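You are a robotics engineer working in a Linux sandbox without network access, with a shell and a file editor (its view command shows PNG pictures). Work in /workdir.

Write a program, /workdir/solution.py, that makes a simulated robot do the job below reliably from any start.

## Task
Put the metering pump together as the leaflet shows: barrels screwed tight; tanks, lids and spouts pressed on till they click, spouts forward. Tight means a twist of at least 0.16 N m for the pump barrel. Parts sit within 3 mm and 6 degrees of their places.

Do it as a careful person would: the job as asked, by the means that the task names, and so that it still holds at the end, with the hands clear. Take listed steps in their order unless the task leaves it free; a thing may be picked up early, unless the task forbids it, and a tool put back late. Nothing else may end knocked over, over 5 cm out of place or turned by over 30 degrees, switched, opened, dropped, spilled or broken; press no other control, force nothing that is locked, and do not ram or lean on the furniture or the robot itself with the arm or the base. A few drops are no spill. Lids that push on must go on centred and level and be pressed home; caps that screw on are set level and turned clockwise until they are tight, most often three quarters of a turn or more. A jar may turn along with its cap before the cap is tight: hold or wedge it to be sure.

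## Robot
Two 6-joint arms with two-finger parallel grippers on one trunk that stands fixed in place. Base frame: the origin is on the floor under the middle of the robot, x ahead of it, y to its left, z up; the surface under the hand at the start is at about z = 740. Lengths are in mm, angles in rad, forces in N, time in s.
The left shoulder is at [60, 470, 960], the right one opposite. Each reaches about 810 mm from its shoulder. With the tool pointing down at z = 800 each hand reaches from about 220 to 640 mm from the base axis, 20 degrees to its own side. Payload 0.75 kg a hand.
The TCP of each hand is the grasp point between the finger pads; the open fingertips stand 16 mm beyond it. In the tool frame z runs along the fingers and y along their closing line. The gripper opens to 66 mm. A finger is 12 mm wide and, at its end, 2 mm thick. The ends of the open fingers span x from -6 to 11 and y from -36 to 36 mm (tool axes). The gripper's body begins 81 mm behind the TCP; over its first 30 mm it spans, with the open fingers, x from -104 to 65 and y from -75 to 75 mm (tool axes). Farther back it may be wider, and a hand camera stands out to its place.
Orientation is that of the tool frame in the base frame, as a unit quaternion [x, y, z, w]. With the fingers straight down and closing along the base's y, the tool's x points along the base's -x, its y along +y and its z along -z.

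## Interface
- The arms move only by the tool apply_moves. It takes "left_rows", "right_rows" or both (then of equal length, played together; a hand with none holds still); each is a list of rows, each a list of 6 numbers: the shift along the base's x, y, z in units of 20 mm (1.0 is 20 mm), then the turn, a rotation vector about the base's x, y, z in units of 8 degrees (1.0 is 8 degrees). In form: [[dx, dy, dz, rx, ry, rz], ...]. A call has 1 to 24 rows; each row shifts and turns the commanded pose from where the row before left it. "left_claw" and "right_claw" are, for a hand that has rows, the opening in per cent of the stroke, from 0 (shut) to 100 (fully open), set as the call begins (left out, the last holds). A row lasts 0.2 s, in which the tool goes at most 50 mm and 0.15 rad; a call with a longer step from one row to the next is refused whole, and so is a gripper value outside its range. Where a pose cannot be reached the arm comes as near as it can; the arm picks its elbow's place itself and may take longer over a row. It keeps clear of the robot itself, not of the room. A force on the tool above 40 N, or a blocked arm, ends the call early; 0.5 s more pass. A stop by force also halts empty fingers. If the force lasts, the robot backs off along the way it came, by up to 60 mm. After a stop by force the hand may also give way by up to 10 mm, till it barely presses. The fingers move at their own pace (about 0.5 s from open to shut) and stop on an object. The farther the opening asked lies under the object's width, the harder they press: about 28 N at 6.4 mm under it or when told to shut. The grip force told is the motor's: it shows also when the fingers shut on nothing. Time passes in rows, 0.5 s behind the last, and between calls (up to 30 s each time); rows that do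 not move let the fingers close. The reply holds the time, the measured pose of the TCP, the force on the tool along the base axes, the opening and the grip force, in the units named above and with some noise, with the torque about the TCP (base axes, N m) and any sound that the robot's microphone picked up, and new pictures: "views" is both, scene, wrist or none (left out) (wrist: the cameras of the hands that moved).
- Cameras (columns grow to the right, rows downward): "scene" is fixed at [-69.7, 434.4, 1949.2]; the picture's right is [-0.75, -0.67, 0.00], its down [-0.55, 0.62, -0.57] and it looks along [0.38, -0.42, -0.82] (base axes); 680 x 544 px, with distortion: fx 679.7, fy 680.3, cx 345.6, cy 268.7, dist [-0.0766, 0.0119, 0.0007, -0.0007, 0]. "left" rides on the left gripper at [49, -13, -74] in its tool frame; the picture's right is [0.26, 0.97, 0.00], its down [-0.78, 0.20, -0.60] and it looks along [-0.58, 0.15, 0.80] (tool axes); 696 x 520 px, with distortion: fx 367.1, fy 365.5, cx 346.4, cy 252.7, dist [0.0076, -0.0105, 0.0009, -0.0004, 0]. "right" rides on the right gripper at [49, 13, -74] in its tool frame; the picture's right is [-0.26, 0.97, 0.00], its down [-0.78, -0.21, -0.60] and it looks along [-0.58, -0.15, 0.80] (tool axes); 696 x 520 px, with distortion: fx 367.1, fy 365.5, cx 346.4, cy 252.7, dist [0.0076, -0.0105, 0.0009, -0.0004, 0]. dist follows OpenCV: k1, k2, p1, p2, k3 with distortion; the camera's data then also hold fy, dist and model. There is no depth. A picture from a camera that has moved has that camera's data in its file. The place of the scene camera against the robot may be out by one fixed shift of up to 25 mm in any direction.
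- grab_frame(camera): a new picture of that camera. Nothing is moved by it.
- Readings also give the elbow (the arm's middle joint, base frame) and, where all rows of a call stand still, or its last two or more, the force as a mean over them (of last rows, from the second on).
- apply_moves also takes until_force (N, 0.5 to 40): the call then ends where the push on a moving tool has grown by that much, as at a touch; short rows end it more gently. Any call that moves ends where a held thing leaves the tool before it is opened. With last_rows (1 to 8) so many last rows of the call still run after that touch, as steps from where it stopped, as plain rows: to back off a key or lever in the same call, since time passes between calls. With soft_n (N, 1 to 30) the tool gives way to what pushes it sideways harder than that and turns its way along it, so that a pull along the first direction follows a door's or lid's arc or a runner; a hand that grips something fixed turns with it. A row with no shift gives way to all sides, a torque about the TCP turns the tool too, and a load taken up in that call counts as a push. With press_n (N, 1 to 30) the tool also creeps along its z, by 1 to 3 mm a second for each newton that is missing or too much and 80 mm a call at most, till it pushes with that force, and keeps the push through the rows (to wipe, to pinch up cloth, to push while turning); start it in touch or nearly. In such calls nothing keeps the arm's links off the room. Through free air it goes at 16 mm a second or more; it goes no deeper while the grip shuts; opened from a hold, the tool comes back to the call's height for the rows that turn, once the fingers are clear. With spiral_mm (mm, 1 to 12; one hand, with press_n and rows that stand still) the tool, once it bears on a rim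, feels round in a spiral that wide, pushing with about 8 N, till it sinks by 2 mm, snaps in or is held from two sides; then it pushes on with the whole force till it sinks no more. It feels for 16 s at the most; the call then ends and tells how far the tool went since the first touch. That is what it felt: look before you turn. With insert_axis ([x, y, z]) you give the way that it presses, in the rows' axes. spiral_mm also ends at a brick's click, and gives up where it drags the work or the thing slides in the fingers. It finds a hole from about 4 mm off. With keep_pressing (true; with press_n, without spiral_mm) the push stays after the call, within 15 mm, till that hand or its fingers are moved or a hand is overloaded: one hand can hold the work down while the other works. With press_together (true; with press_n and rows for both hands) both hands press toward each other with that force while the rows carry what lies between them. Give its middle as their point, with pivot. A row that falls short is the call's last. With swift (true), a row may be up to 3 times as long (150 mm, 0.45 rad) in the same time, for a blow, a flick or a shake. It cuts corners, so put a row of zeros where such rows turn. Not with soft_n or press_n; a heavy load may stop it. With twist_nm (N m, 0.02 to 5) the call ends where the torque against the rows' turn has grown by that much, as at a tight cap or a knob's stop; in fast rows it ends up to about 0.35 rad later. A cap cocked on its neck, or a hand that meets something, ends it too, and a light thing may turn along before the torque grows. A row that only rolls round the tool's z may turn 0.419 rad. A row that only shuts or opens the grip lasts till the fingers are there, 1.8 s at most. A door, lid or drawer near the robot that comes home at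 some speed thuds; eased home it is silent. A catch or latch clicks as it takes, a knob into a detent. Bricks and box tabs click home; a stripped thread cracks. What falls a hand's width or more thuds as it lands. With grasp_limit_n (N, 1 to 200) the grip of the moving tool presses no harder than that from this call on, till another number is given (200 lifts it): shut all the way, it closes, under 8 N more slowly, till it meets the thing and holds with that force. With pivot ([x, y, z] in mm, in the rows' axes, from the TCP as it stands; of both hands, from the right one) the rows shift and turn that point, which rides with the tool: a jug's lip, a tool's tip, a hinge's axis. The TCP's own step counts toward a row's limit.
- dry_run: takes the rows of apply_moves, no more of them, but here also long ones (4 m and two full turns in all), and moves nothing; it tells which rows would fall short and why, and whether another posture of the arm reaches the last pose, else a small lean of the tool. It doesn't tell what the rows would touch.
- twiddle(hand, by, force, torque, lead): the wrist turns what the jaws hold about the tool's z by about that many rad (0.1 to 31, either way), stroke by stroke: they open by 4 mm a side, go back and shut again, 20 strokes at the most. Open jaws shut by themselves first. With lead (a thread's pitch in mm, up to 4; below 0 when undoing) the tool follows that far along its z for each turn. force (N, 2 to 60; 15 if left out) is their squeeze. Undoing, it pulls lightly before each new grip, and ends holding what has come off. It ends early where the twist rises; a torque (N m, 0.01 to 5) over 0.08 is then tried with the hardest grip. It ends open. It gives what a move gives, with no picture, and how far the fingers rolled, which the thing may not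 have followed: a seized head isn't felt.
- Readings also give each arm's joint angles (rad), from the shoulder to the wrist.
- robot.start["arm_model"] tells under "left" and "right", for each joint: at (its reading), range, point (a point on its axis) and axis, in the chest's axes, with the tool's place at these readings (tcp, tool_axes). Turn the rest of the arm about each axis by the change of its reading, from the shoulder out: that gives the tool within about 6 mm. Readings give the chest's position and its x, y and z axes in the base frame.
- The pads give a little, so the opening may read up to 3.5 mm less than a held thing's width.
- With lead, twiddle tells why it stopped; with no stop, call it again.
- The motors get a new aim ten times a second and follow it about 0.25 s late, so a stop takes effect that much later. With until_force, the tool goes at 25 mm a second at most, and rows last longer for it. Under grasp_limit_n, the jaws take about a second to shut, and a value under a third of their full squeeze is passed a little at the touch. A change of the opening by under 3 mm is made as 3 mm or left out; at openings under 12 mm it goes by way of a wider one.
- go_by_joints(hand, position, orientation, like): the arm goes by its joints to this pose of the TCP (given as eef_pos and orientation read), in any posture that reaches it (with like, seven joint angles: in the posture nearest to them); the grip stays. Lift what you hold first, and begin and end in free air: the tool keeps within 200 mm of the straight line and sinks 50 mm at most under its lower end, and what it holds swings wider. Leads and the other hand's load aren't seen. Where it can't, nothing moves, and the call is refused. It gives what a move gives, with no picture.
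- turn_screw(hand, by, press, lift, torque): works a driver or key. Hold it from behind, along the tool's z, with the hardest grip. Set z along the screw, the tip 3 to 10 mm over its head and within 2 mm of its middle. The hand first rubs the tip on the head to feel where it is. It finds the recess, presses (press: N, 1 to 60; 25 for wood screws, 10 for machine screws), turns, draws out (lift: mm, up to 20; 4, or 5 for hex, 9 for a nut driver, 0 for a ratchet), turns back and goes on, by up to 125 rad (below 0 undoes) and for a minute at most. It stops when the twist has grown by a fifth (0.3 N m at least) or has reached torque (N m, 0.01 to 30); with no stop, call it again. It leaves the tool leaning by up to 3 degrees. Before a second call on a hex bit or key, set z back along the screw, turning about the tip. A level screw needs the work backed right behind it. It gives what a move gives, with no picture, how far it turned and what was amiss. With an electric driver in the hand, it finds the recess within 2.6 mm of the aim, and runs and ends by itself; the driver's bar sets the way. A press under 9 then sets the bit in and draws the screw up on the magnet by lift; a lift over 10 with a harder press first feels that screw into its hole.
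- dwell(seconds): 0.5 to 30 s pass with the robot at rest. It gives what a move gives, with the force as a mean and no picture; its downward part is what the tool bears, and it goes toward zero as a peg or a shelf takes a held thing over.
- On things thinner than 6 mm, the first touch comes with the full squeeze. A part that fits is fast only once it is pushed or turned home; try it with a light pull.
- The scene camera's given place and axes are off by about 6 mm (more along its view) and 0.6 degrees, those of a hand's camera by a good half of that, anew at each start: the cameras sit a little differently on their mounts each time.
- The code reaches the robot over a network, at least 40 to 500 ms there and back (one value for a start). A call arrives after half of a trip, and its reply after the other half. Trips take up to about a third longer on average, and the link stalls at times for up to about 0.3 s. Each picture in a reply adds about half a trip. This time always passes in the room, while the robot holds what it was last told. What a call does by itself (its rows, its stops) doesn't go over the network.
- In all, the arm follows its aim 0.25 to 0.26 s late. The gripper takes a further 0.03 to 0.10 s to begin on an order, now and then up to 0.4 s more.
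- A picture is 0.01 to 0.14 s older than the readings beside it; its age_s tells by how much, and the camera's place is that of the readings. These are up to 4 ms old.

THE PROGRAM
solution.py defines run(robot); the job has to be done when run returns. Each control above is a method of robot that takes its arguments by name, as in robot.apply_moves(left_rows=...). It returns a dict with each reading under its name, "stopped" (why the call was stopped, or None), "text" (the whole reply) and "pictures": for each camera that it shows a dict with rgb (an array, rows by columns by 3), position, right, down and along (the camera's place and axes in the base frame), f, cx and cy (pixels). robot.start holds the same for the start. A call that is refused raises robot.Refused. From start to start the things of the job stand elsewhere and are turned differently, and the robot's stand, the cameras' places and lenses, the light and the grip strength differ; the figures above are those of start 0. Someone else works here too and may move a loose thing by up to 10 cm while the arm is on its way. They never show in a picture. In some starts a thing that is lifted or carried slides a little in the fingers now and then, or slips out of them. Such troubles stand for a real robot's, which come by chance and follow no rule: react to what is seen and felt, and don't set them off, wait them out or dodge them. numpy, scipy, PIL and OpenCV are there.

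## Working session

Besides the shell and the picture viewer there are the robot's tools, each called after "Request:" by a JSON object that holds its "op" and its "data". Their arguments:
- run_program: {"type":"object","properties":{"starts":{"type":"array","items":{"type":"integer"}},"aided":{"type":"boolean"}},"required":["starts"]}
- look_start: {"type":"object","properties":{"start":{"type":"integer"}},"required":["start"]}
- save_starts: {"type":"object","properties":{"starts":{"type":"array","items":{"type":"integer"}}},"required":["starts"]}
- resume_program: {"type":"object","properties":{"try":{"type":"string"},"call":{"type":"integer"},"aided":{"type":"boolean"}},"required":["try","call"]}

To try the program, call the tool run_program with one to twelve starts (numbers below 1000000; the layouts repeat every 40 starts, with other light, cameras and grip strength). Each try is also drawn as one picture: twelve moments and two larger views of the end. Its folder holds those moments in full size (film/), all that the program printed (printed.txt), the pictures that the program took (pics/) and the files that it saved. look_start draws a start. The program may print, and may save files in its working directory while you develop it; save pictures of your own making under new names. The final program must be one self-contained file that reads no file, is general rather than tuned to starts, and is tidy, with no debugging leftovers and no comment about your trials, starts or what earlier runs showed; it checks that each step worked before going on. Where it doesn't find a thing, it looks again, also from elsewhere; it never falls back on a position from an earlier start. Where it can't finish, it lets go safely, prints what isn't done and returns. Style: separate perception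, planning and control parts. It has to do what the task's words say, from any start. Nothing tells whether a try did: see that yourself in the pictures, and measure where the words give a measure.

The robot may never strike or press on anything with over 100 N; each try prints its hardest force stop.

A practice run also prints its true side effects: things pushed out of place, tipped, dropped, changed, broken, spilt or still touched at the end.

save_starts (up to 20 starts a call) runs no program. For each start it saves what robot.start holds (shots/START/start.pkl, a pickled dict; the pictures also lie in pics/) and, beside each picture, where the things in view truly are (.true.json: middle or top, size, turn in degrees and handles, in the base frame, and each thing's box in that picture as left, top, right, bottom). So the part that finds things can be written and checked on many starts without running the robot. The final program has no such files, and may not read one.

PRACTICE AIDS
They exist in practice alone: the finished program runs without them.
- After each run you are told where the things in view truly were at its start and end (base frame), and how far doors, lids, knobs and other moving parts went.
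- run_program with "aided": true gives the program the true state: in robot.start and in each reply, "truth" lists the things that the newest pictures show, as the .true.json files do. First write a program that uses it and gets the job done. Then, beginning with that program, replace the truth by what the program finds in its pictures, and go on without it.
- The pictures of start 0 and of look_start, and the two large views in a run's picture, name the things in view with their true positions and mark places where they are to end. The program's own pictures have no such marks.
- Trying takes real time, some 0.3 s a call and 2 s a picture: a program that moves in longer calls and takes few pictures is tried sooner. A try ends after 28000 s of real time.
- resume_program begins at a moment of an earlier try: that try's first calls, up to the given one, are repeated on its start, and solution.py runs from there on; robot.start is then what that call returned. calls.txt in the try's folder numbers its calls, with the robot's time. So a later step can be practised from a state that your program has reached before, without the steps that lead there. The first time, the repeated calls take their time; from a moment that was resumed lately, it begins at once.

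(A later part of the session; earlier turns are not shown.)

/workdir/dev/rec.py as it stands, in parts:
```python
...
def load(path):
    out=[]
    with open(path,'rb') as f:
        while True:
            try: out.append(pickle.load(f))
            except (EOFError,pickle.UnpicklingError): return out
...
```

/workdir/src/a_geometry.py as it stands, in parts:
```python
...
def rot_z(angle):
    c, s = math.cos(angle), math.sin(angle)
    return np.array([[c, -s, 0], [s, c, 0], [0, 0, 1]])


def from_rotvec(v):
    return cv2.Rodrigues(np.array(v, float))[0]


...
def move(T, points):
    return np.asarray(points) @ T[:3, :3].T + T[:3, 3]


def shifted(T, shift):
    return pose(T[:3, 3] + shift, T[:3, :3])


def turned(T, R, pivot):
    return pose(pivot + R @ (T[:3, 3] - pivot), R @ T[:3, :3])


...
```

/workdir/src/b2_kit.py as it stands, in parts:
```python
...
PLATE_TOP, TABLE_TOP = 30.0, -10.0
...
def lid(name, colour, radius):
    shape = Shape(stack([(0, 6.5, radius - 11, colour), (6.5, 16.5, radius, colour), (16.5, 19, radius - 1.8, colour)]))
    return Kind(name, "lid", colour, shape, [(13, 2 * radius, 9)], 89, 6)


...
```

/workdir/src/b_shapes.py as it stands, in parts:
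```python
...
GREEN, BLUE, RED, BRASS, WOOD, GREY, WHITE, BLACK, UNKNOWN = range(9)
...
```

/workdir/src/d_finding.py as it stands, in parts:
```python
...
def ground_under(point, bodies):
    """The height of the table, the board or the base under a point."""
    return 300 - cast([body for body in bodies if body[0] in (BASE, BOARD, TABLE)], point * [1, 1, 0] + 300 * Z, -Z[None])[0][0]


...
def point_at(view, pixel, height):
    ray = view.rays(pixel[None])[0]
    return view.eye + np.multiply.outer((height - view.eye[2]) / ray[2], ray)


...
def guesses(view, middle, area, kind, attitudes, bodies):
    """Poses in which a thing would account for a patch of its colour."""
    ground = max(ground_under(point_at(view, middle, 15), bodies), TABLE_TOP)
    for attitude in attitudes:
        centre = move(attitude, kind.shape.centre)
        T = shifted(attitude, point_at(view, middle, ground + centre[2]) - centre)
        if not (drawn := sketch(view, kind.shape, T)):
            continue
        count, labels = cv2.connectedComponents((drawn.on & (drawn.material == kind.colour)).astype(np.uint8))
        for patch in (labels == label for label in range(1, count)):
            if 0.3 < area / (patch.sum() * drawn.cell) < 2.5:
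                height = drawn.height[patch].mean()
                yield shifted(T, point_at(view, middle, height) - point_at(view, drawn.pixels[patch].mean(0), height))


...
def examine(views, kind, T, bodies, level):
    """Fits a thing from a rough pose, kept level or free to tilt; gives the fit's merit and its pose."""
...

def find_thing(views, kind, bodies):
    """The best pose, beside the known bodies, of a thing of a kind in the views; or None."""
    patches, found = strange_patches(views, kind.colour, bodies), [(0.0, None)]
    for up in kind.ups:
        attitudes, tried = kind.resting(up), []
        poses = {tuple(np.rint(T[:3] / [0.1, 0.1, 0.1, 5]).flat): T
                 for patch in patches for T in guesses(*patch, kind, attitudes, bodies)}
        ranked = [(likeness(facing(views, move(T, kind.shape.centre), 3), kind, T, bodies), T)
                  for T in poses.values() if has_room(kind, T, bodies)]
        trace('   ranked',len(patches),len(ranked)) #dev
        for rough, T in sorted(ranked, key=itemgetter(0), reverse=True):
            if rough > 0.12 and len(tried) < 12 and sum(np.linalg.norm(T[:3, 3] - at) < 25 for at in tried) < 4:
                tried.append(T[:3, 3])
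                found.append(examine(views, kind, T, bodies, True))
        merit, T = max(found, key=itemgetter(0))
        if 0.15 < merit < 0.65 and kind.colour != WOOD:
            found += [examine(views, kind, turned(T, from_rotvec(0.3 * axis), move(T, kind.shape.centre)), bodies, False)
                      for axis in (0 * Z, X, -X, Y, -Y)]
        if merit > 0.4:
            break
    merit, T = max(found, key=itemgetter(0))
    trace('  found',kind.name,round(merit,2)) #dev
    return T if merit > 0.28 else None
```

```bash
cd /workdir && grep -v settle runs/012_start20/log.txt | cut -c1-150 | awk '/===== blue lid/{p=1} p' | sed 's/  */ /g' | head -120; cat > /tmp/tq.py <<'E'
import sys; sys.path.insert(0,'/workdir/dev')
from rec import *
from scipy.spatial.transform import Rotation
for run in ('011_start15','011_start20','011_start27','012_start15','012_start20','012_start27'):
    C=load(f'/workdir/runs/{run}/calls.pkl'); print(run,end=': ')
    for n,(name,kw,r) in enumerate(C):
        if 'twist_nm' in kw:
            h='left' if 'left_rows' in kw else 'right'; z=Rotation.from_quat(r[h+'_orientation']).as_matrix()[:,2]
            print(f"{n}:p{np.degrees(np.arccos(-z[2])):.0f} {-z@r[h+'_wrist_torque']:.2f}{'S' if r['stopped'] else ''}",end=' | ')
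    print()
E
python /tmp/tq.py
```

```text
[404] ===== blue lid 1
[404] left pitch 29.999999999999993 57.6
[410] before grasp 1.0 87 [ 3.3 -2.36 -0.5 -0.17 0.43 0. ]
[414] shut 56.4 57.6 32.8 [ 1.12 -0.17 0.07 -0.12 -0.1 0.2 ]
[416] hold 0.96 64 [-1.13 -1.11 0.54 0.47 -0.69 -0.62] 56.4
[419] hold 0.82 56 [ 0.17 -0.14 -0.14 -0.18 0.1 0.24] 56.4
[419] base 0.95 41 [-0.53 -0.02 0.07 -0.01 0. -0.04]
[419] support 0.46 42 [ 0. 0.19 0.16 0.22 -0.09 0. ]
[424] start at [ 1.53 -0.88 12.75] [ 0.12 -0.48 -0.11] F [ 1.5 -1.7 -5.4] T [-0.11 -0.09 0.01] 56.4 []
[425] h 7.5 at [ 0.57 -1.9 12.05] [-0.35 -0.42 -0.12] F [ 15. -13.8 0.1] T [0.11 0.07 0.01] 56.4 []
[426] push 5 at [-1.48 0.16 9.12] [ 0.15 0.14 -0.08] F [ 10.71 -10.02 -1.68] T [-0.07 -0.18 0. ] 56.4 []
[427] push 10 at [-1.32 0.8 8.83] [ 0.34 0.09 -0.05] F [-0.99 1.21 -1.34] T [-0.13 -0.09 -0.07] 56.4 []
[428] push 15 at [-1.21 0.53 8.43] [ 0.23 0.02 -0.06] F [ 8.21 -7.38 2.57] T [ 0.11 0.18 -0.05] 56.4 []
[429] push 20 at [-2.19 0.9 5.87] [ 0.3 0.28 -0.03] F [-1.54 1.26 2.59] T [-0.21 -0.13 0. ] 56.4 []
[430] push 25 at [-1. 0.26 4.4 ] [-0.01 -0.06 -0.03] F [ 9.17 -8.02 8.41] T [ 0.15 0.17 -0.02] 56.4 []
[431] push 30 at [-0.87 0.37 4.13] [ 0.06 -0.12 0.02] F [ 0.97 -0.04 8.26] T [ 0.11 0.08 -0.04] 56.4 []
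[432] eased at [-1.34 0.15 2.92] [ 0.25 -0.22 -0.02] F [ 6.17 -5.13 -4.17] T [-0.15 -0.11 0. ] 56.4 []
[433] truth (array([ 50., 45., 131.]), -67.0, 1, array([121., 142.]))
[437] after 1.0 86 [-0.47 -0.02 1.21] [ 0.23 0.88 -0. ] truth (array([ 52., 45., 129.]), -67.0, 0, array([119., 138.]))
[437] ===== red piston -1
[437] right pitch 10.000000000000012 12
[442] before grasp 0.53 63 [-2.15 0.53 0.05 0.17 0.33 0. ]
[446] shut 10.4 12 33.4 [-0.25 -0.54 -0.8 0.25 -0.01 0.01]
[448] hold 0.5 74 [-2.35 -0.27 1.71 0.01 -1.2 -0.06] 10.4
[452] hold 0.36 44 [-0.04 0.02 0.38 -0.08 0.18 0.03] 10.4
[452] base 0.82 221 [ 0.47 0.9 0.13 0.14 0.09 -0.06]
[452] support 0.78 40 [-0.1 -0.43 0.26 0.19 0.03 0. ]
[457] start at [-0.05 -0.55 48.69] [ 0.12 -0.22 -0.12] F [13.6 10.8 -0.4] T [-0.14 0.18 -0.02] 10.4 []
[458] h 46.5 at [-0.83 -0.9 44.25] [-0.18 0.1 0.01] F [-5.9 -6. 0.4] T [ 0.16 -0.06 0.01] 10.4 []
[459] h 44.0 at [-0.26 -0.89 43.45] [-0.21 0.01 0.02] F [-1.3 -0.9 3. ] T [-0.07 0.21 -0.02] 10.4 []
[460] h 41.5 at [ 0.69 0.16 42.19] [-0. -0.2 0.02] F [1.9 2. 4.9] T [-0.09 0.2 -0.02] 10.4 []
[461] h 39.0 at [ 0.8 0.44 40.52] [ 0.06 -0.28 0.03] F [4.1 2.4 3.6] T [-0.05 0.1 -0.01] 10.4 []
[462] h 36.5 at [ 0.92 0.36 38.3 ] [ 0.07 -0.3 0.02] F [3.5 3.1 3.7] T [-0.03 0.12 -0.01] 10.4 []
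[463] h 34.0 at [ 0.72 0.24 33.48] [-0.04 -0.2 0.03] F [4.5 3.9 2.5] T [-0.02 0.08 -0.03] 10.4 []
[464] h 31.5 at [ 0.72 0.18 31.34] [-0.1 -0.13 0.03] F [2.9 2.1 3.6] T [-0.08 0.18 0.03] 10.4 []
[465] h 29.0 at [ 0.55 0.2 28.65] [-0.05 -0.2 0.04] F [4.6 3.7 3.5] T [-0.06 0.11 0.03] 10.4 []
[466] h 26.5 at [ 0.61 0.09 27.15] [-0.09 -0.15 0.03] F [-0.2 -0.8 3.5] T [-0.05 0.13 -0.01] 10.4 []
[467] h 24.0 at [ 0.62 0.35 24.42] [-0.13 -0.06 -0.01] F [1.6 1.5 3.1] T [-0.13 0.16 -0.03] 10.4 []
[468] h 21.5 at [ 0.53 0.34 21.9 ] [-0.1 -0.11 0. ] F [2.1 1.6 3.6] T [-0.09 0.18 0.02] 10.4 []
[469] h 19.0 at [ 0.29 0.01 19.23] [-0.15 -0.06 -0. ] F [2.4 2.2 2.6] T [-0.1 0.22 0.01] 10.4 []
[470] h 16.5 at [ 0.52 0.27 16.22] [-0.15 -0.04 -0.01] F [2.2 2.6 4.2] T [-0.09 0.23 -0.02] 10.4 []
[471] h 14.0 at [ 0.39 0.12 14.44] [-0.12 -0.09 -0. ] F [2.4 2.5 3.3] T [-0.08 0.14 -0.01] 10.4 []
[472] h 11.5 at [ 0.34 -0.03 12.03] [-0.14 -0.08 -0.01] F [2.1 1.8 3.5] T [-0.12 0.13 0. ] 10.4 []
[473] h 9.0 at [0.44 0.18 9.61] [-0.09 -0.12 -0. ] F [2.3 1.4 3.7] T [-0.08 0.15 -0.02] 10.4 []
[474] h 6.5 at [0.66 0. 6.68] [-0.09 -0.14 -0.02] F [2.5 1.8 3.6] T [-0.07 0.17 0. ] 10.4 []
[475] h 4.0 at [0.17 0.12 4.29] [-0.11 -0.1 0. ] F [1.2 2. 3.9] T [-0.09 0.15 0.02] 10.4 []
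[476] h 1.5 at [0.48 0.23 1.79] [-0.13 -0.08 -0. ] F [2.3 1.9 3.7] T [-0.14 0.18 0.01] 10.4 []
[477] h -1.0 at [ 0.4 0. -0.34] [-0.13 -0.13 0. ] F [1.5 1.8 2.4] T [-0.13 0.19 -0.02] 10.4 []
[478] h -3.5 at [ 0.54 -0.05 -3.1 ] [-0.13 -0.2 0.02] F [2.5 2.1 7.1] T [-0.14 0.18 0. ] 10.4 []
[479] h -6.0 at [ 0.74 0.05 -3.09] [-0.11 -0.22 0.01] F [0. 0.4 8.6] T [-0.22 0.26 0.02] 10.4 []
[480] h -8.5 at [ 1.86 1.39 -3.41] [ 0.18 -0.49 0.01] F [ 4.5 3.9 11.1] T [-0.19 0.26 0.04] 10.4 []
[481] push 5 at [ 1.82 1.45 -3.4 ] [ 0.23 -0.45 0.05] F [-0.43 -0.46 9.91] T [ 0.1 -0.28 -0.01] 10.4 []
[482] push 10 at [ 1.94 1.43 -3.41] [ 0.25 -0.5 0.06] F [ 5.1 4.63 15.08] T [-0.13 0.14 0.01] 10.4 []
[483] push 15 at [ 1.47 1.07 -3.34] [ 0.16 -0.39 0.05] F [-4.07 -2.98 14.65] T [ 0.2 -0.33 -0.02] 10.4 []
[484] eased at [ 1.23 1.08 -3.49] [ 0.15 -0.27 0.03] F [-4.83 -4.42 6.68] T [ 0.13 -0.15 -0.01] 10.4 []
[485] truth (array([-18., -45., 86.]), 135.0, 1, array([ 41., 132.]))
[489] after 0.47 17 [ 0.79 0.73 -3.29] [ 0.15 -0.16 -0. ] truth (array([-18., -45., 86.]), 135.0, 0, array([ 41., 132.]))
[489] ===== blue piston 1
[489] right pitch 19.999999999999993 12
[492] before grasp 0.64 97 [-0.78 0.39 -0.07 -0.14 -0.42 0. ]
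[497] shut 10.6 12 32.7 [-0.49 -0.9 -0.74 -0.09 -0.01 -0. ]
[499] hold 0.54 101 [-0.86 0.31 0.99 -0.43 -0.41 0.32] 10.6
[503] hold 0.3 43 [ 0.01 -0.02 0.42 -0.01 0.14 0.01] 10.6
[503] base 0.95 111 [ 0.45 0.13 -0.14 -0.04 -0.02 -0.09]
[503] support 0.53 27 [-0.12 -0.22 0.29 0.19 -0.12 0. ]
[508] start at [ 1.81 0.53 51.02] [ 0.1 -0.18 0.04] F [-11.2 -13.8 -1.9] T [ 0.19 -0.15 0.05] 10.6 []
[509] h 46.5 at [ 0.19 -0.73 44.16] [-0.12 -0.06 0.05] F [6.9 7.6 8. ] T [-0.24 0.15 0.01] 10.6 []
[510] h 44.0 at [ 0.88 0.38 44.02] [ 0.11 -0.25 0.06] F [5.9 6.3 8.8] T [-0.22 0.14 0. ] 10.6 []
[511] h 41.5 at [ 1.99 1.91 43.63] [ 0.46 -0.59 0.1 ] F [10.7 11. 10.9] T [-0.18 0.16 0.04] 10.6 []
[512] h 39.0 at [ 2.42 2.49 43.45] [ 0.61 -0.71 0.12] F [ 9.6 9.8 11.7] T [-0.21 0.12 0.02] 10.6 []
[513] push 5 at [ 2.43 2.48 43.54] [ 0.6 -0.73 0.15] F [2.48 1.87 9.02] T [ 0.25 -0.32 0.04] 10.6 []
[514] push 10 at [ 2.34 2.39 43.53] [ 0.58 -0.71 0.15] F [ 5.1 5.23 13.04] T [-0.05 0.05 0. ] 10.6 []
[515] push 15 at [ 2.09 1.97 43.66] [ 0.5 -0.68 0.16] F [-3.15 -3.93 12.52] T [ 0.31 -0.38 0.01] 10.6 []
[516] eased at [ 1.99 2.14 43.53] [ 0.52 -0.65 0.16] F [-0.46 -0.79 7.53] T [0. 0.02 0. ] 10.6 []
[517] truth (array([-18., 45., 133.]), 149.0, 4, array([ 87., 179.]))
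[521] after 0.17 26 [-0.38 1.45 42.1 ] [ 0.42 -1.25 -0. ] truth (array([ -4., 68., 120.]), 150.0, 42, array([ 80., 159.]))
[521] ===== yoke 0
[521] left pitch 40.00000000000001 34
[526] before grasp 0.76 140 [ 1.25 1.52 0.34 0.26 0.21 -0.78]
[531] shut 32.7 34 33.1 [ 0.56 -0.08 0.09 0.12 -0.04 0.44]
[533] hold 0.76 141 [-0.11 -1.83 0.23 1.11 -0.01 -1.59] 32.7
[536] hold 0.77 145 [-0.02 -0.09 0.07 0.13 -0.03 0.15] 32.7
[536] base 0.0 0 [0. 0. 0. 0. 0. 0.]
[536] support 0.0 0 [0. 0. 0. 0. 0. 0.]
[536] support 0.0 0 [0. 0. 0. 0. 0. 0.]
[541] start at [-1.45 0.94 17.75] [ 0.25 0.37 -0.27] F [ 16.1 -15.5 -0.4] T [ 0.13 0.1 -0.03] 32.7 []
[542] h 16.5 at [ 1.51 0.14 17.42] [-0.11 -0.2 0.15] F [ 3.9 -2.9 3.5] T [ 0.13 0.17 -0.11] 32.7 []
[543] h 14.0 at [ 1.47 1.06 14.11] [ 0.08 -0.29 0.05] F [ 4.8 -3.6 2.9] T [ 0.15 0.09 -0.08] 32.7 []
[544] h 11.5 at [ 1.31 1.18 11.09] [ 0.05 -0.29 0.11] F [ 4.7 -3.5 2.6] T [ 0.18 0.11 -0.1 ] 32.7 []
[545] h 9.0 at [1.26 1.05 9.35] [ 0.11 -0.27 0.05] F [-0.6 -0.6 2.7] T [ 0.18 0.12 -0.11] 32.7 []
[546] h 6.5 at [1.32 1.2 6.14] [ 0.09 -0.3 0.12] F [ 3.1 -3.1 3. ] T [ 0.18 0.11 -0.1 ] 32.7 []
[547] h 4.0 at [1.26 1.22 4.32] [ 0.02 -0.31 0.12] F [ 4. -4.2 3.1] T [ 0.21 0.09 -0.12] 32.7 []
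[548] h 1.5 at [1.37 1.03 2.12] [ 0.07 -0.34 0.03] F [ 0.8 -1. 3.2] T [ 0.19 0.12 -0.11] 32.7 []
[549] h -1.0 at [ 1.21 1.08 -0.19] [-0.01 -0.38 0.04] F [ 3.1 -3.2 3.9] T [ 0.14 0.16 -0.1 ] 32.7 []
[550] h -3.5 at [ 0.82 1.37 -2.11] [ 0.01 -0.33 0.01] F [ 3.8 -3.5 2.8] T [ 0.21 0.1 -0.07] 32.7 []
[551] h -6.0 at [ 1.27 0.88 -4.94] [ 0.01 -0.36 0.01] F [ 1.1 -1.7 2. ] T [ 0.12 0.13 -0.1 ] 32.7 []
[552] h -8.5 at [ 1.41 0.28 -5.54] [-0.3 -0.31 0.15] F [ 2.3 -1.3 3.7] T [ 0.07 0.09 -0.09] 32.7 []
[553] h -11.0 at [ 1.16 -0.25 -6.44] [-0.46 -0.35 0.02] F [ 3.9 -3.2 4.5] T [ 0.08 0.12 -0.14] 32.7 []
[554] push 5 at [ 0.58 1.05 -11.14] [-0.1 -0.09 -0. ] F [0.02 0. 3.36] T [-0.22 -0.12 0.11] 32.7 []
[555] push 10 at [ 0.51 4.42 -23.84] [0.95 0.46 0.1 ] F [ 3.66 -1.59 4.09] T [ 0.04 0.2 -0.08] 32.7 []
[556] push 15 at [ 2.16 3.38 -26.31] [0.09 0.07 0.14] F [ 1.3 2.71 17.65] T [-0.01 0.17 -0.16] 32.7 []
[557] push 20 at [ 2.9 2.87 -26.55] [-0.13 -0.2 0.4 ] F [ 0.52 3.46 21.35] T [-0.05 -0.11 0.02] 32.7 []
[558] eased at [ 3.27 2.4 -26.3 ] [-0.61 0.09 0.68] F [ 7.94 -5.53 10.39] T [ 0.14 0.11 -0.17] 32.7 []
[559] truth (array([-14., -2., 132.]), 91.0, 27, array([ 87., 177.]))
[563] after 0.64 80 [ 3.88 3.1 -25.82] [-0.65 -1.54 0.51] truth (array([-14., -2., 132.]), 91.0, 27, array([ 87., 177.]))
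[563] ===== spout -1
[563] left pitch 40.00000000000001 20
[567] before grasp 0.68 77 [ 3.65 0.17 0.06 -0.12 0.01 -0.24]
[569] TROUBLE the left arm was stopped (stopped in row 3 (left hand): the force on the tool passed its limit at 40 N (the readings are from after the 
[571] ===== spout 1
[571] left pitch 29.999999999999993 6
[575] before grasp 0.51 48 [ 5.12 -2.02 -0.04 -0.02 -0.12 0.83]
[579] shut 4.6 6 33.2 [-0.5 0.22 0.09 0.17 -0.24 -0.02]
[581] hold 0.23 6 [ 0.28 -0.02 -0.25 0.15 0.1 0.18] 4.6
[586] hold 0.38 8 [-0.09 -0.02 -0.11 0.3 -0.02 -0.2 ] 4.6
[586] base 0.82 138 [-0.87 0.95 -0.36 -0.37 0.03 -0.11]
[588] start at [ 0.08 -0.49 13.02] [-0.15 -0. -0.13] F [ 7.3 -15.5 -2.8] T [0.2 0.02 0.07] 4.6 []
[589] h 10.5 at [-0.5 -0.13 10.42] [-0.21 0.13 -0.32] F [ 2.2 -5.6 3.7] T [0.12 0.06 0.08] 4.6 []
[590] h 8.0 at [-0.08 -0.26 10.03] [-0.35 0.13 -0.24] F [ 1.4 -3.8 3.2] T [0.21 0.05 0.09] 4.6 []
[591] h 5.5 at [-0.24 0.48 6.4 ] [-0.27 0.13 -0.23] F [-3.5 4.7 1.4] T [-0.15 0.01 -0.04] 4.6 []
011_start15: 
011_start20: 
011_start27: 
012_start15: 62:p3 0.08 | 70:p3 0.03 | 81:p3 0.09 | 88:p3 0.06 | 98:p3 0.00 | 105:p3 0.03 | 112:p3 0.21 | 122:p1 -0.19S | 128:p3 0.22 | 170:p9 0.04 | 176:p9 0.07 | 186:p9 -0.02 | 196:p9 0.02 | 205:p9 -0.03 | 211:p9 -0.00 | 217:p9 0.08 | 227:p9 0.45 | 235:p9 0.56 | 
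012_start20: 59:p2 0.07 | 69:p3 0.04 | 77:p3 0.05 | 87:p2 0.06 | 97:p3 0.03 | 106:p3 0.02 | 113:p3 -0.31S | 121:p2 -0.32S | 127:p2 -0.28S | 162:p19 -0.00 | 168:p19 0.04 | 176:p18 0.05 | 182:p18 -0.01 | 188:p19 -0.02 | 194:p19 0.07 | 200:p19 -0.04 | 206:p19 0.07 | 212:p19 0.00 | 218:p19 0.15 | 224:p19 0.08 | 
012_start27: 65:p26 -0.03 | 71:p26 -0.01 | 77:p26 0.02 | 83:p26 0.01 | 89:p26 -0.01 | 95:p26 -0.01 | 105:p26 0.04 | 112:p26 -0.01 | 118:p26 0.00 | 124:p26 0.02 | 130:p26 -0.06 | 
```

```bash
cd /workdir && grep -v settle runs/012_start27/log.txt | sed -n '13,62p' | cut -c1-170 | sed 's/  */ /g'; grep -v settle runs/012_start15/log.txt | grep -e turn -e STOP | tail -12 | cut -c1-170 | sed 's/  */ /g'
```

```text
[31] ===== red barrel -1
[31] right pitch 29.999999999999993 28.5
[34] before grasp 0.01 2 [-1.79 0.71 0.01 -0.01 -0.01 -0. ]
[39] shut 0.0 28.5 22.9 [ 0.41 0.69 -0.52 0.06 -0.16 0.1 ]
[41] hold 0.02 1 [ 0.22 -0.33 0.06 0.21 0.13 -0.27] 0.0
[44] hold 0.01 1 [-4.25 -0.03 0.96 0.02 -3.34 -0.03] 0.0
[44] base 0.86 362 [-0.22 -0.13 -0.35 0.2 -0.02 -0.1 ]
[49] start at [ 0.55 2.59 14.55] [ 0.27 0.01 -0.17] F [-3.2 -2.4 1.5] T [-0.17 0.19 0.08] 0.0 []
[50] h 10.0 at [-2.05 -1.15 5.98] [-0.34 0.02 0.4 ] F [2.8 2.9 4. ] T [-0.24 0.2 0.08] 0.0 []
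[51] h 7.5 at [-1.97 -0.91 5.48] [-0.26 -0.02 0.4 ] F [0.9 0.6 2.8] T [-0.24 0.17 0.13] 0.0 []
[52] h 5.0 at [-2.02 -1.15 2.46] [-0.35 0.03 0.38] F [-0.7 -0.3 3.2] T [-0.25 0.18 0.1 ] 0.0 []
[53] h 2.5 at [-1.6 -0.4 0.29] [-0.24 -0.08 0.37] F [0.4 1.1 3.1] T [-0.24 0.16 0.13] 0.0 []
[54] h 0.0 at [-1.57 -0.91 -1.74] [-0.23 -0.04 0.26] F [2. 1.6 3.5] T [-0.27 0.15 0.12] 0.0 []
[55] h -2.5 at [-1.67 -0.76 -3.85] [-0.25 -0.05 0.3 ] F [1.5 1.7 2.8] T [-0.25 0.15 0.09] 0.0 []
[56] h -5.0 at [-2.21 -1.21 -7.91] [-0.4 0.08 0.31] F [-0.6 -0.2 2.7] T [-0.27 0.18 0.11] 0.0 []
[57] h -7.5 at [-1.78 -0.93 -9.36] [-0.31 0.03 0.25] F [ 0.2 -0.3 2.6] T [-0.26 0.19 0.07] 0.0 []
[58] h -10.0 at [ -1.75 -0.93 -11.27] [-0.23 -0.09 0.36] F [1.3 1.7 3.6] T [-0.26 0.15 0.1 ] 0.0 []
[59] h -12.5 at [ -1.98 -0.73 -14.46] [-0.21 -0.06 0.27] F [1.1 0.3 2.9] T [-0.25 0.13 0.1 ] 0.0 []
[60] h -15.0 at [ -2.19 -0.92 -15.45] [-0.24 -0.04 0.43] F [-3.3 -3.5 5. ] T [-0.24 0.19 0.12] 0.0 []
[61] push 5 at [ -1.92 -0.57 -15.43] [-0.09 -0.06 0.38] F [-3.15 -4.62 9.64] T [-0.2 0.08 0.06] 0.0 []
[62] push 10 at [ -1.75 -0.44 -15.5 ] [-0.12 0.01 0.35] F [-10.26 -12.82 14.86] T [ 0.06 -0.19 -0.09] 0.0 []
[63] eased at [ -1.84 -0.44 -15.49] [-0.07 0.17 0.28] F [-2.19 -3.15 8.72] T [ 0.04 -0.12 -0.04] 0.0 []
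[64] truth (array([ 47., -161., 29.]), -20.0, 0, array([ 0., 58.]))
[64] range 1 15
[65] turn 88 at [ 1.6 -0.18 -15.58] [ 0.23 0.41 -87.74] F [ -7. -14. 4.1] T [ 0.21 -0.05 0.07] 0.0 []
[67] truth (array([ 47., -161., 29.]), -20.0, 0, array([ 0., 58.]))
[70] regrip at [0.45 0.91 4.3 ] [ 0.31 -0.19 24.18] F [-6.94 -7.09 1.37] T [ 0.12 -0.06 -0.07] 0.0 []
[71] turn 199 at [-0.53 0.76 2.92] [ 0.3 0.37 -87.71] F [ -7.6 -15.6 0.6] T [0.22 0.01 0.1 ] 0.0 []
[73] truth (array([ 47., -161., 29.]), -20.0, 0, array([ 0., 58.]))
[76] regrip at [-0.57 -0.17 3.38] [ 0.07 0.1 23.96] F [10.52 11.31 -2.71] T [-0.19 0.2 0.1 ] 0.0 []
[77] turn 311 at [-1.17 1.17 4.45] [ -0.04 0.27 -87.52] F [ -8.2 -15.7 1.2] T [ 0.22 -0.01 0.13] 0.0 []
[79] truth (array([ 47., -161., 29.]), -20.0, 0, array([ 0., 58.]))
[82] regrip at [-0.18 -1.31 2.74] [-0.27 -0.06 24.1 ] F [ 7.7 8.61 -3.11] T [-0.07 0.15 0.08] 0.0 []
[83] turn 423 at [-0.62 0.43 3.93] [ -0.05 0.46 -87.66] F [ -7.2 -15.5 1.5] T [ 0.23 -0.05 0.12] 0.0 []
[85] truth (array([ 47., -161., 29.]), -20.0, 0, array([ 0., 58.]))
[88] regrip at [ 0.01 -0.17 1.79] [-0.04 0.08 24.09] F [-5.6 -5.89 1.56] T [-0.01 0.03 0.02] 0.0 []
[89] turn 534 at [-1.24 1.25 2.57] [ 0.01 0.51 -87.46] F [ -8.5 -15.9 1.5] T [ 0.18 -0.03 0.08] 0.0 []
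[91] truth (array([ 47., -161., 29.]), -20.0, 0, array([ 0., 58.]))
[94] regrip at [ 2.26 -0.43 2.11] [-0.24 -0.31 24.23] F [-10.64 -11.03 1.14] T [ 0.05 -0.1 -0.06] 0.0 []
[95] turn 646 at [-1.02 0.56 1.84] [ -0.1 0.47 -87.59] F [ -7.1 -15.8 1.7] T [0.19 0.01 0.08] 0.0 []
[97] truth (array([ 47., -161., 29.]), -20.0, 0, array([ 0., 58.]))
[104] regrip at [-0.69 -1.54 2.08] [-0.04 -0.13 23.96] F [ 8.11 9.13 -2.8 ] T [-0.04 0.09 0.07] 0.0 []
[105] turn 757 at [-0.64 1.33 2.69] [ 0.13 0.45 -87.44] F [ -7.1 -15.3 0.9] T [0.2 0.03 0.14] 0.0 []
[107] truth (array([ 47., -161., 29.]), -20.0, 0, array([ 0., 58.]))
[111] regrip at [ 0.94 0.08 -0.56] [ 0.02 -0.14 23.99] F [-0.64 -0.58 1.76] T [-0.16 0.15 0.12] 0.0 []
[112] turn 869 at [0.03 0.13 0.1 ] [ -0.06 0.34 -87.91] F [ -8. -15.8 0.7] T [ 0.19 -0.02 0.08] 0.0 []
[114] truth (array([ 47., -161., 29.]), -20.0, 0, array([ 0., 58.]))
[117] regrip at [ 1.37 -0.13 0.88] [-0.26 -0.27 24.21] F [-5.42 -5.57 1.06] T [-0.04 0.04 0.05] 0.0 []
[118] turn 981 at [-1.13 1.14 0.42] [ 0.11 0.54 -87.76] F [ -7.5 -15.9 1.5] T [0.2 0.02 0.1 ] 0.0 []
[120] truth (array([ 47., -161., 29.]), -20.0, 0, array([ 0., 58.]))
[122] STOP the right arm was stopped (stopped in row 3 (right hand): the torque grew by the amount asked; the commanded pose is now the measured one)
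[122] turn 1102 at [-0.84 -0.49 1.01] [-0.31 0.51 70.35] F [-0.4 0.2 1.1] T [ 0.28 -0.21 -0.19] 27.8 []
[128] turn 1268 at [-5.4 2.11 -2.12] [ -0.11 0.3 -94.59] F [ 4.6 10.3 0.7] T [-0.28 0.24 0.23] 27.2 []
[170] turn 96 at [-0.08 0.27 5.11] [ 0.07 0.02 -95.53] F [-10.5 11.8 3. ] T [ 0. -0.21 0.07] 31.4 []
[176] turn 247 at [0.2 0.17 3.65] [ -0.12 -0.41 -95.43] F [-13.1 16.4 1.9] T [ 0.11 -0.08 0.07] 31.4 []
[186] turn 399 at [-1.49 -1.55 1.73] [ 0.1 0.03 -96.2 ] F [-12.9 15.1 -0.6] T [-0.23 -0.51 0.07] 31.4 []
[196] turn 551 at [-0.62 -0.19 4.39] [ 0.18 0.35 -95.54] F [-13.1 16.5 0. ] T [-0.2 -0.44 0.09] 31.4 []
[205] turn 702 at [-0.71 -0.65 3.44] [ -0.16 -0.19 -95.67] F [-13.9 15.5 0.4] T [-0.24 -0.38 0.04] 31.4 []
[211] turn 854 at [0.22 0.59 1.82] [ -0.04 -0.15 -95.5 ] F [-12.7 16.4 -0.6] T [-0.23 -0.38 0.07] 31.4 []
[217] turn 1005 at [-0.01 -0.24 0.48] [ -0.01 -0.36 -95.58] F [-0.9 3. 3.8] T [0.13 0.18 0.04] 31.4 []
[227] turn 1155 at [0.64 1.28 9.13] [ 0.15 -0.25 -93.99] F [-12.5 14.2 1.3] T [-0.15 -0.23 0.5 ] 31.4 []
[235] turn 1305 at [-1.81 -2.5 -1.33] [ -0.14 -0.1 -93.71] F [-14.1 14.9 0.3] T [-0.17 -0.19 0.61] 31.4 []
```

```bash
cd /workdir && python - <<'E'
import re
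def sub(f,a,b):
    s=open(f).read(); assert a in s,(f,a); open(f,'w').write(s.replace(a,b))
sub('src/b2_kit.py','(0, 6.5, radius - 11, colour)','(0, 6.5, radius - 5.5, colour)')
sub('src/d_finding.py','''    ground = max(ground_under(point_at(view, middle, 15), bodies), TABLE_TOP)
    for attitude in attitudes:
''','''    grounds = {round(max(ground_under(point_at(view, middle, height), bodies), TABLE_TOP)) for height in (-8, 15, 35)}
    for ground, attitude in itertools.product(grounds, attitudes):
''')
sub('src/d_finding.py','''        if 0.15 < merit < 0.65 and kind.colour != WOOD:
            found += [examine(views, kind, turned(T, from_rotvec(0.3 * axis), move(T, kind.shape.centre)), bodies, False)
                      for axis in (0 * Z, X, -X, Y, -Y)]
''','''        if 0.15 < merit < 0.7 and kind.colour != WOOD:
            found += [examine(views, kind, leaning, bodies, False) for leaning in leanings(kind, T, bodies)]
''')
sub('src/d_finding.py','''def find_thing(''','''def leanings(kind, T, bodies):
    """Poses near a level one in which a thing would be propped up on something."""
    for lean, azimuth in itertools.product((0.2, 0.45), np.radians(np.arange(0, 360, 90))):
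        leaning = turned(T, from_rotvec(rot_z(azimuth) @ X * lean), move(T, kind.shape.centre))
        points = move(leaning, kind.shape.surface)
        sunk = max(ground_under(point, bodies) - point[2] for point in points[points[:, 2].argsort()[:40:4]])
        yield shifted(leaning, Z * np.clip(sunk, -10, 10))


def find_thing(''')
E
cd dev && ls /tmp/s*.pkl; OMP_NUM_THREADS=1 timeout 500 python -u t_find.py 4 2>&1 | cut -c1-150 & cd /workdir/dev; OMP_NUM_THREADS=1 timeout 500 python -u t_find.py 6 > /tmp/f6.txt 2>&1; wait; cut -c1-150 /tmp/f6.txt
```

```text
/tmp/s10.pkl
/tmp/s13.pkl
/tmp/s4.pkl
/tmp/s5.pkl
/tmp/s6.pkl
/tmp/s8.pkl
===== 4 24
leaflet 0.58 [418.48   8.65] -1 [(array([374.,  10., 123.]), -2.0)] 4.3
resin tank 0.8 [-35.08 172.93  47.45] err [-0.08 -0.07  0.45] tilt 0 0 1.4s
hardener tank 0.81 [ 180.52 -163.23   46.82] err [ 0.52 -0.23 -0.18] tilt 0 0 1.7s
blue lid 0.73 [121.8  245.97   9.1 ] err [-0.2  -0.03  0.1 ] tilt 0 0 1.0s
red lid 0.64 [ 214.35 -299.47    4.56] err [ 0.35 -0.47 -1.44] tilt 27 27 1.8s
blue barrel 0.89 [249.52 191.52   7.69] err [-1.48 -0.48  0.69] tilt 91 92 3.1s
red barrel 0.88 [ 128.22 -302.44   27.65] err [ 0.22 -0.44 -1.35] tilt 0 0 1.0s
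rack 0.67 [ -65.55 -290.07    6.06] 2.1s
blue piston 0.55 [ -64.91 -199.61   45.63] err [0.09 0.39 0.63] tilt 0 0 1.6s
red piston 0.57 [ -64.85 -259.54   44.65] err [ 0.15  0.46 -0.35] tilt 0 0 1.6s
yoke 0.76 [ 93.33 380.8   17.55] err [-0.67 -0.2  -2.45] tilt 1 0 yaw 0 12.5s
spout 0.52 [-39.63 392.95  34.42] err [-0.63 -1.05 -0.58] tilt 0 0 yaw 0 6.5s
spout 0.51 [  3.92 244.72  33.69] err [-1.08 -0.28 -1.31] tilt 0 0 yaw 0 5.9s
strainer 0.46 [ 159.09 -356.47   15.66] err [ 0.09 -0.47 -1.34] tilt 0 0 0.9s
strainer 0.44 [ 120.07 -365.29   15.56] err [ 0.07 -0.29 -1.44] tilt 0 0 0.8s
peg 0.72 [-51.81 369.29   5.79] 0.6s
peg 0.67 [-51.87 299.58   5.97] 0.6s
peg 0.16 NONE 0.5
===== 6 24
leaflet 0.62 [400.88  34.85] 4 [(array([357.,  32., 123.]), 4.0)] 4.1
resin tank 0.71 [125.19 198.04  46.62] err [ 1.19  0.04 -0.38] tilt 0 0 0.9s
hardener tank 0.62 [ 168.6  -361.2    45.54] err [-0.4  -0.2  -1.46] tilt 0 0 2.0s
blue lid 0.69 [ 24.98 341.96  10.08] err [ 0.98 -0.04  1.08] tilt 0 0 1.2s
red lid 0.79 [  30.84 -274.58   10.24] err [-1.16  0.42  1.24] tilt 0 0 1.2s
blue barrel 0.8 [-60.1  198.05  28.19] err [ 0.9   0.05 -0.81] tilt 1 0 0.6s
red barrel 0.83 [  66.35 -394.78   27.47] err [-0.65  0.22 -1.53] tilt 0 0 0.8s
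rack 0.66 [ -66.12 -289.53    5.38] 2.7s
blue piston 0.46 [ -64.97 -199.61   45.51] err [0.03 0.39 0.51] tilt 0 0 1.4s
red piston 0.54 [ -64.97 -259.31   45.12] err [0.03 0.69 0.12] tilt 0 0 1.7s
yoke 0.74 [192.28 371.45  17.59] err [ 1.28  0.45 -2.41] tilt 0 0 yaw 0 14.0s
spout 0.57 [-11.02 268.48  33.33] err [ 0.98  0.48 -1.67] tilt 0 0 yaw 1 4.8s
spout 0.54 [-75.8  351.01  34.78] err [ 1.2   0.01 -0.22] tilt 0 0 yaw -1 4.1s
strainer 0.43 [ 163.09 -183.84   17.5 ] err [-0.91  0.16  0.5 ] tilt 0 0 1.3s
strainer 0.51 [ 222.7  -211.13   -3.28] err [-1.3  -0.13  0.72] tilt 90 90 2.6s
peg 0.66 [-49.6  370.33   5.37] 0.7s
peg 0.59 [-49.42 300.94   5.52] 0.8s
peg 0.0 NONE 0.6
```

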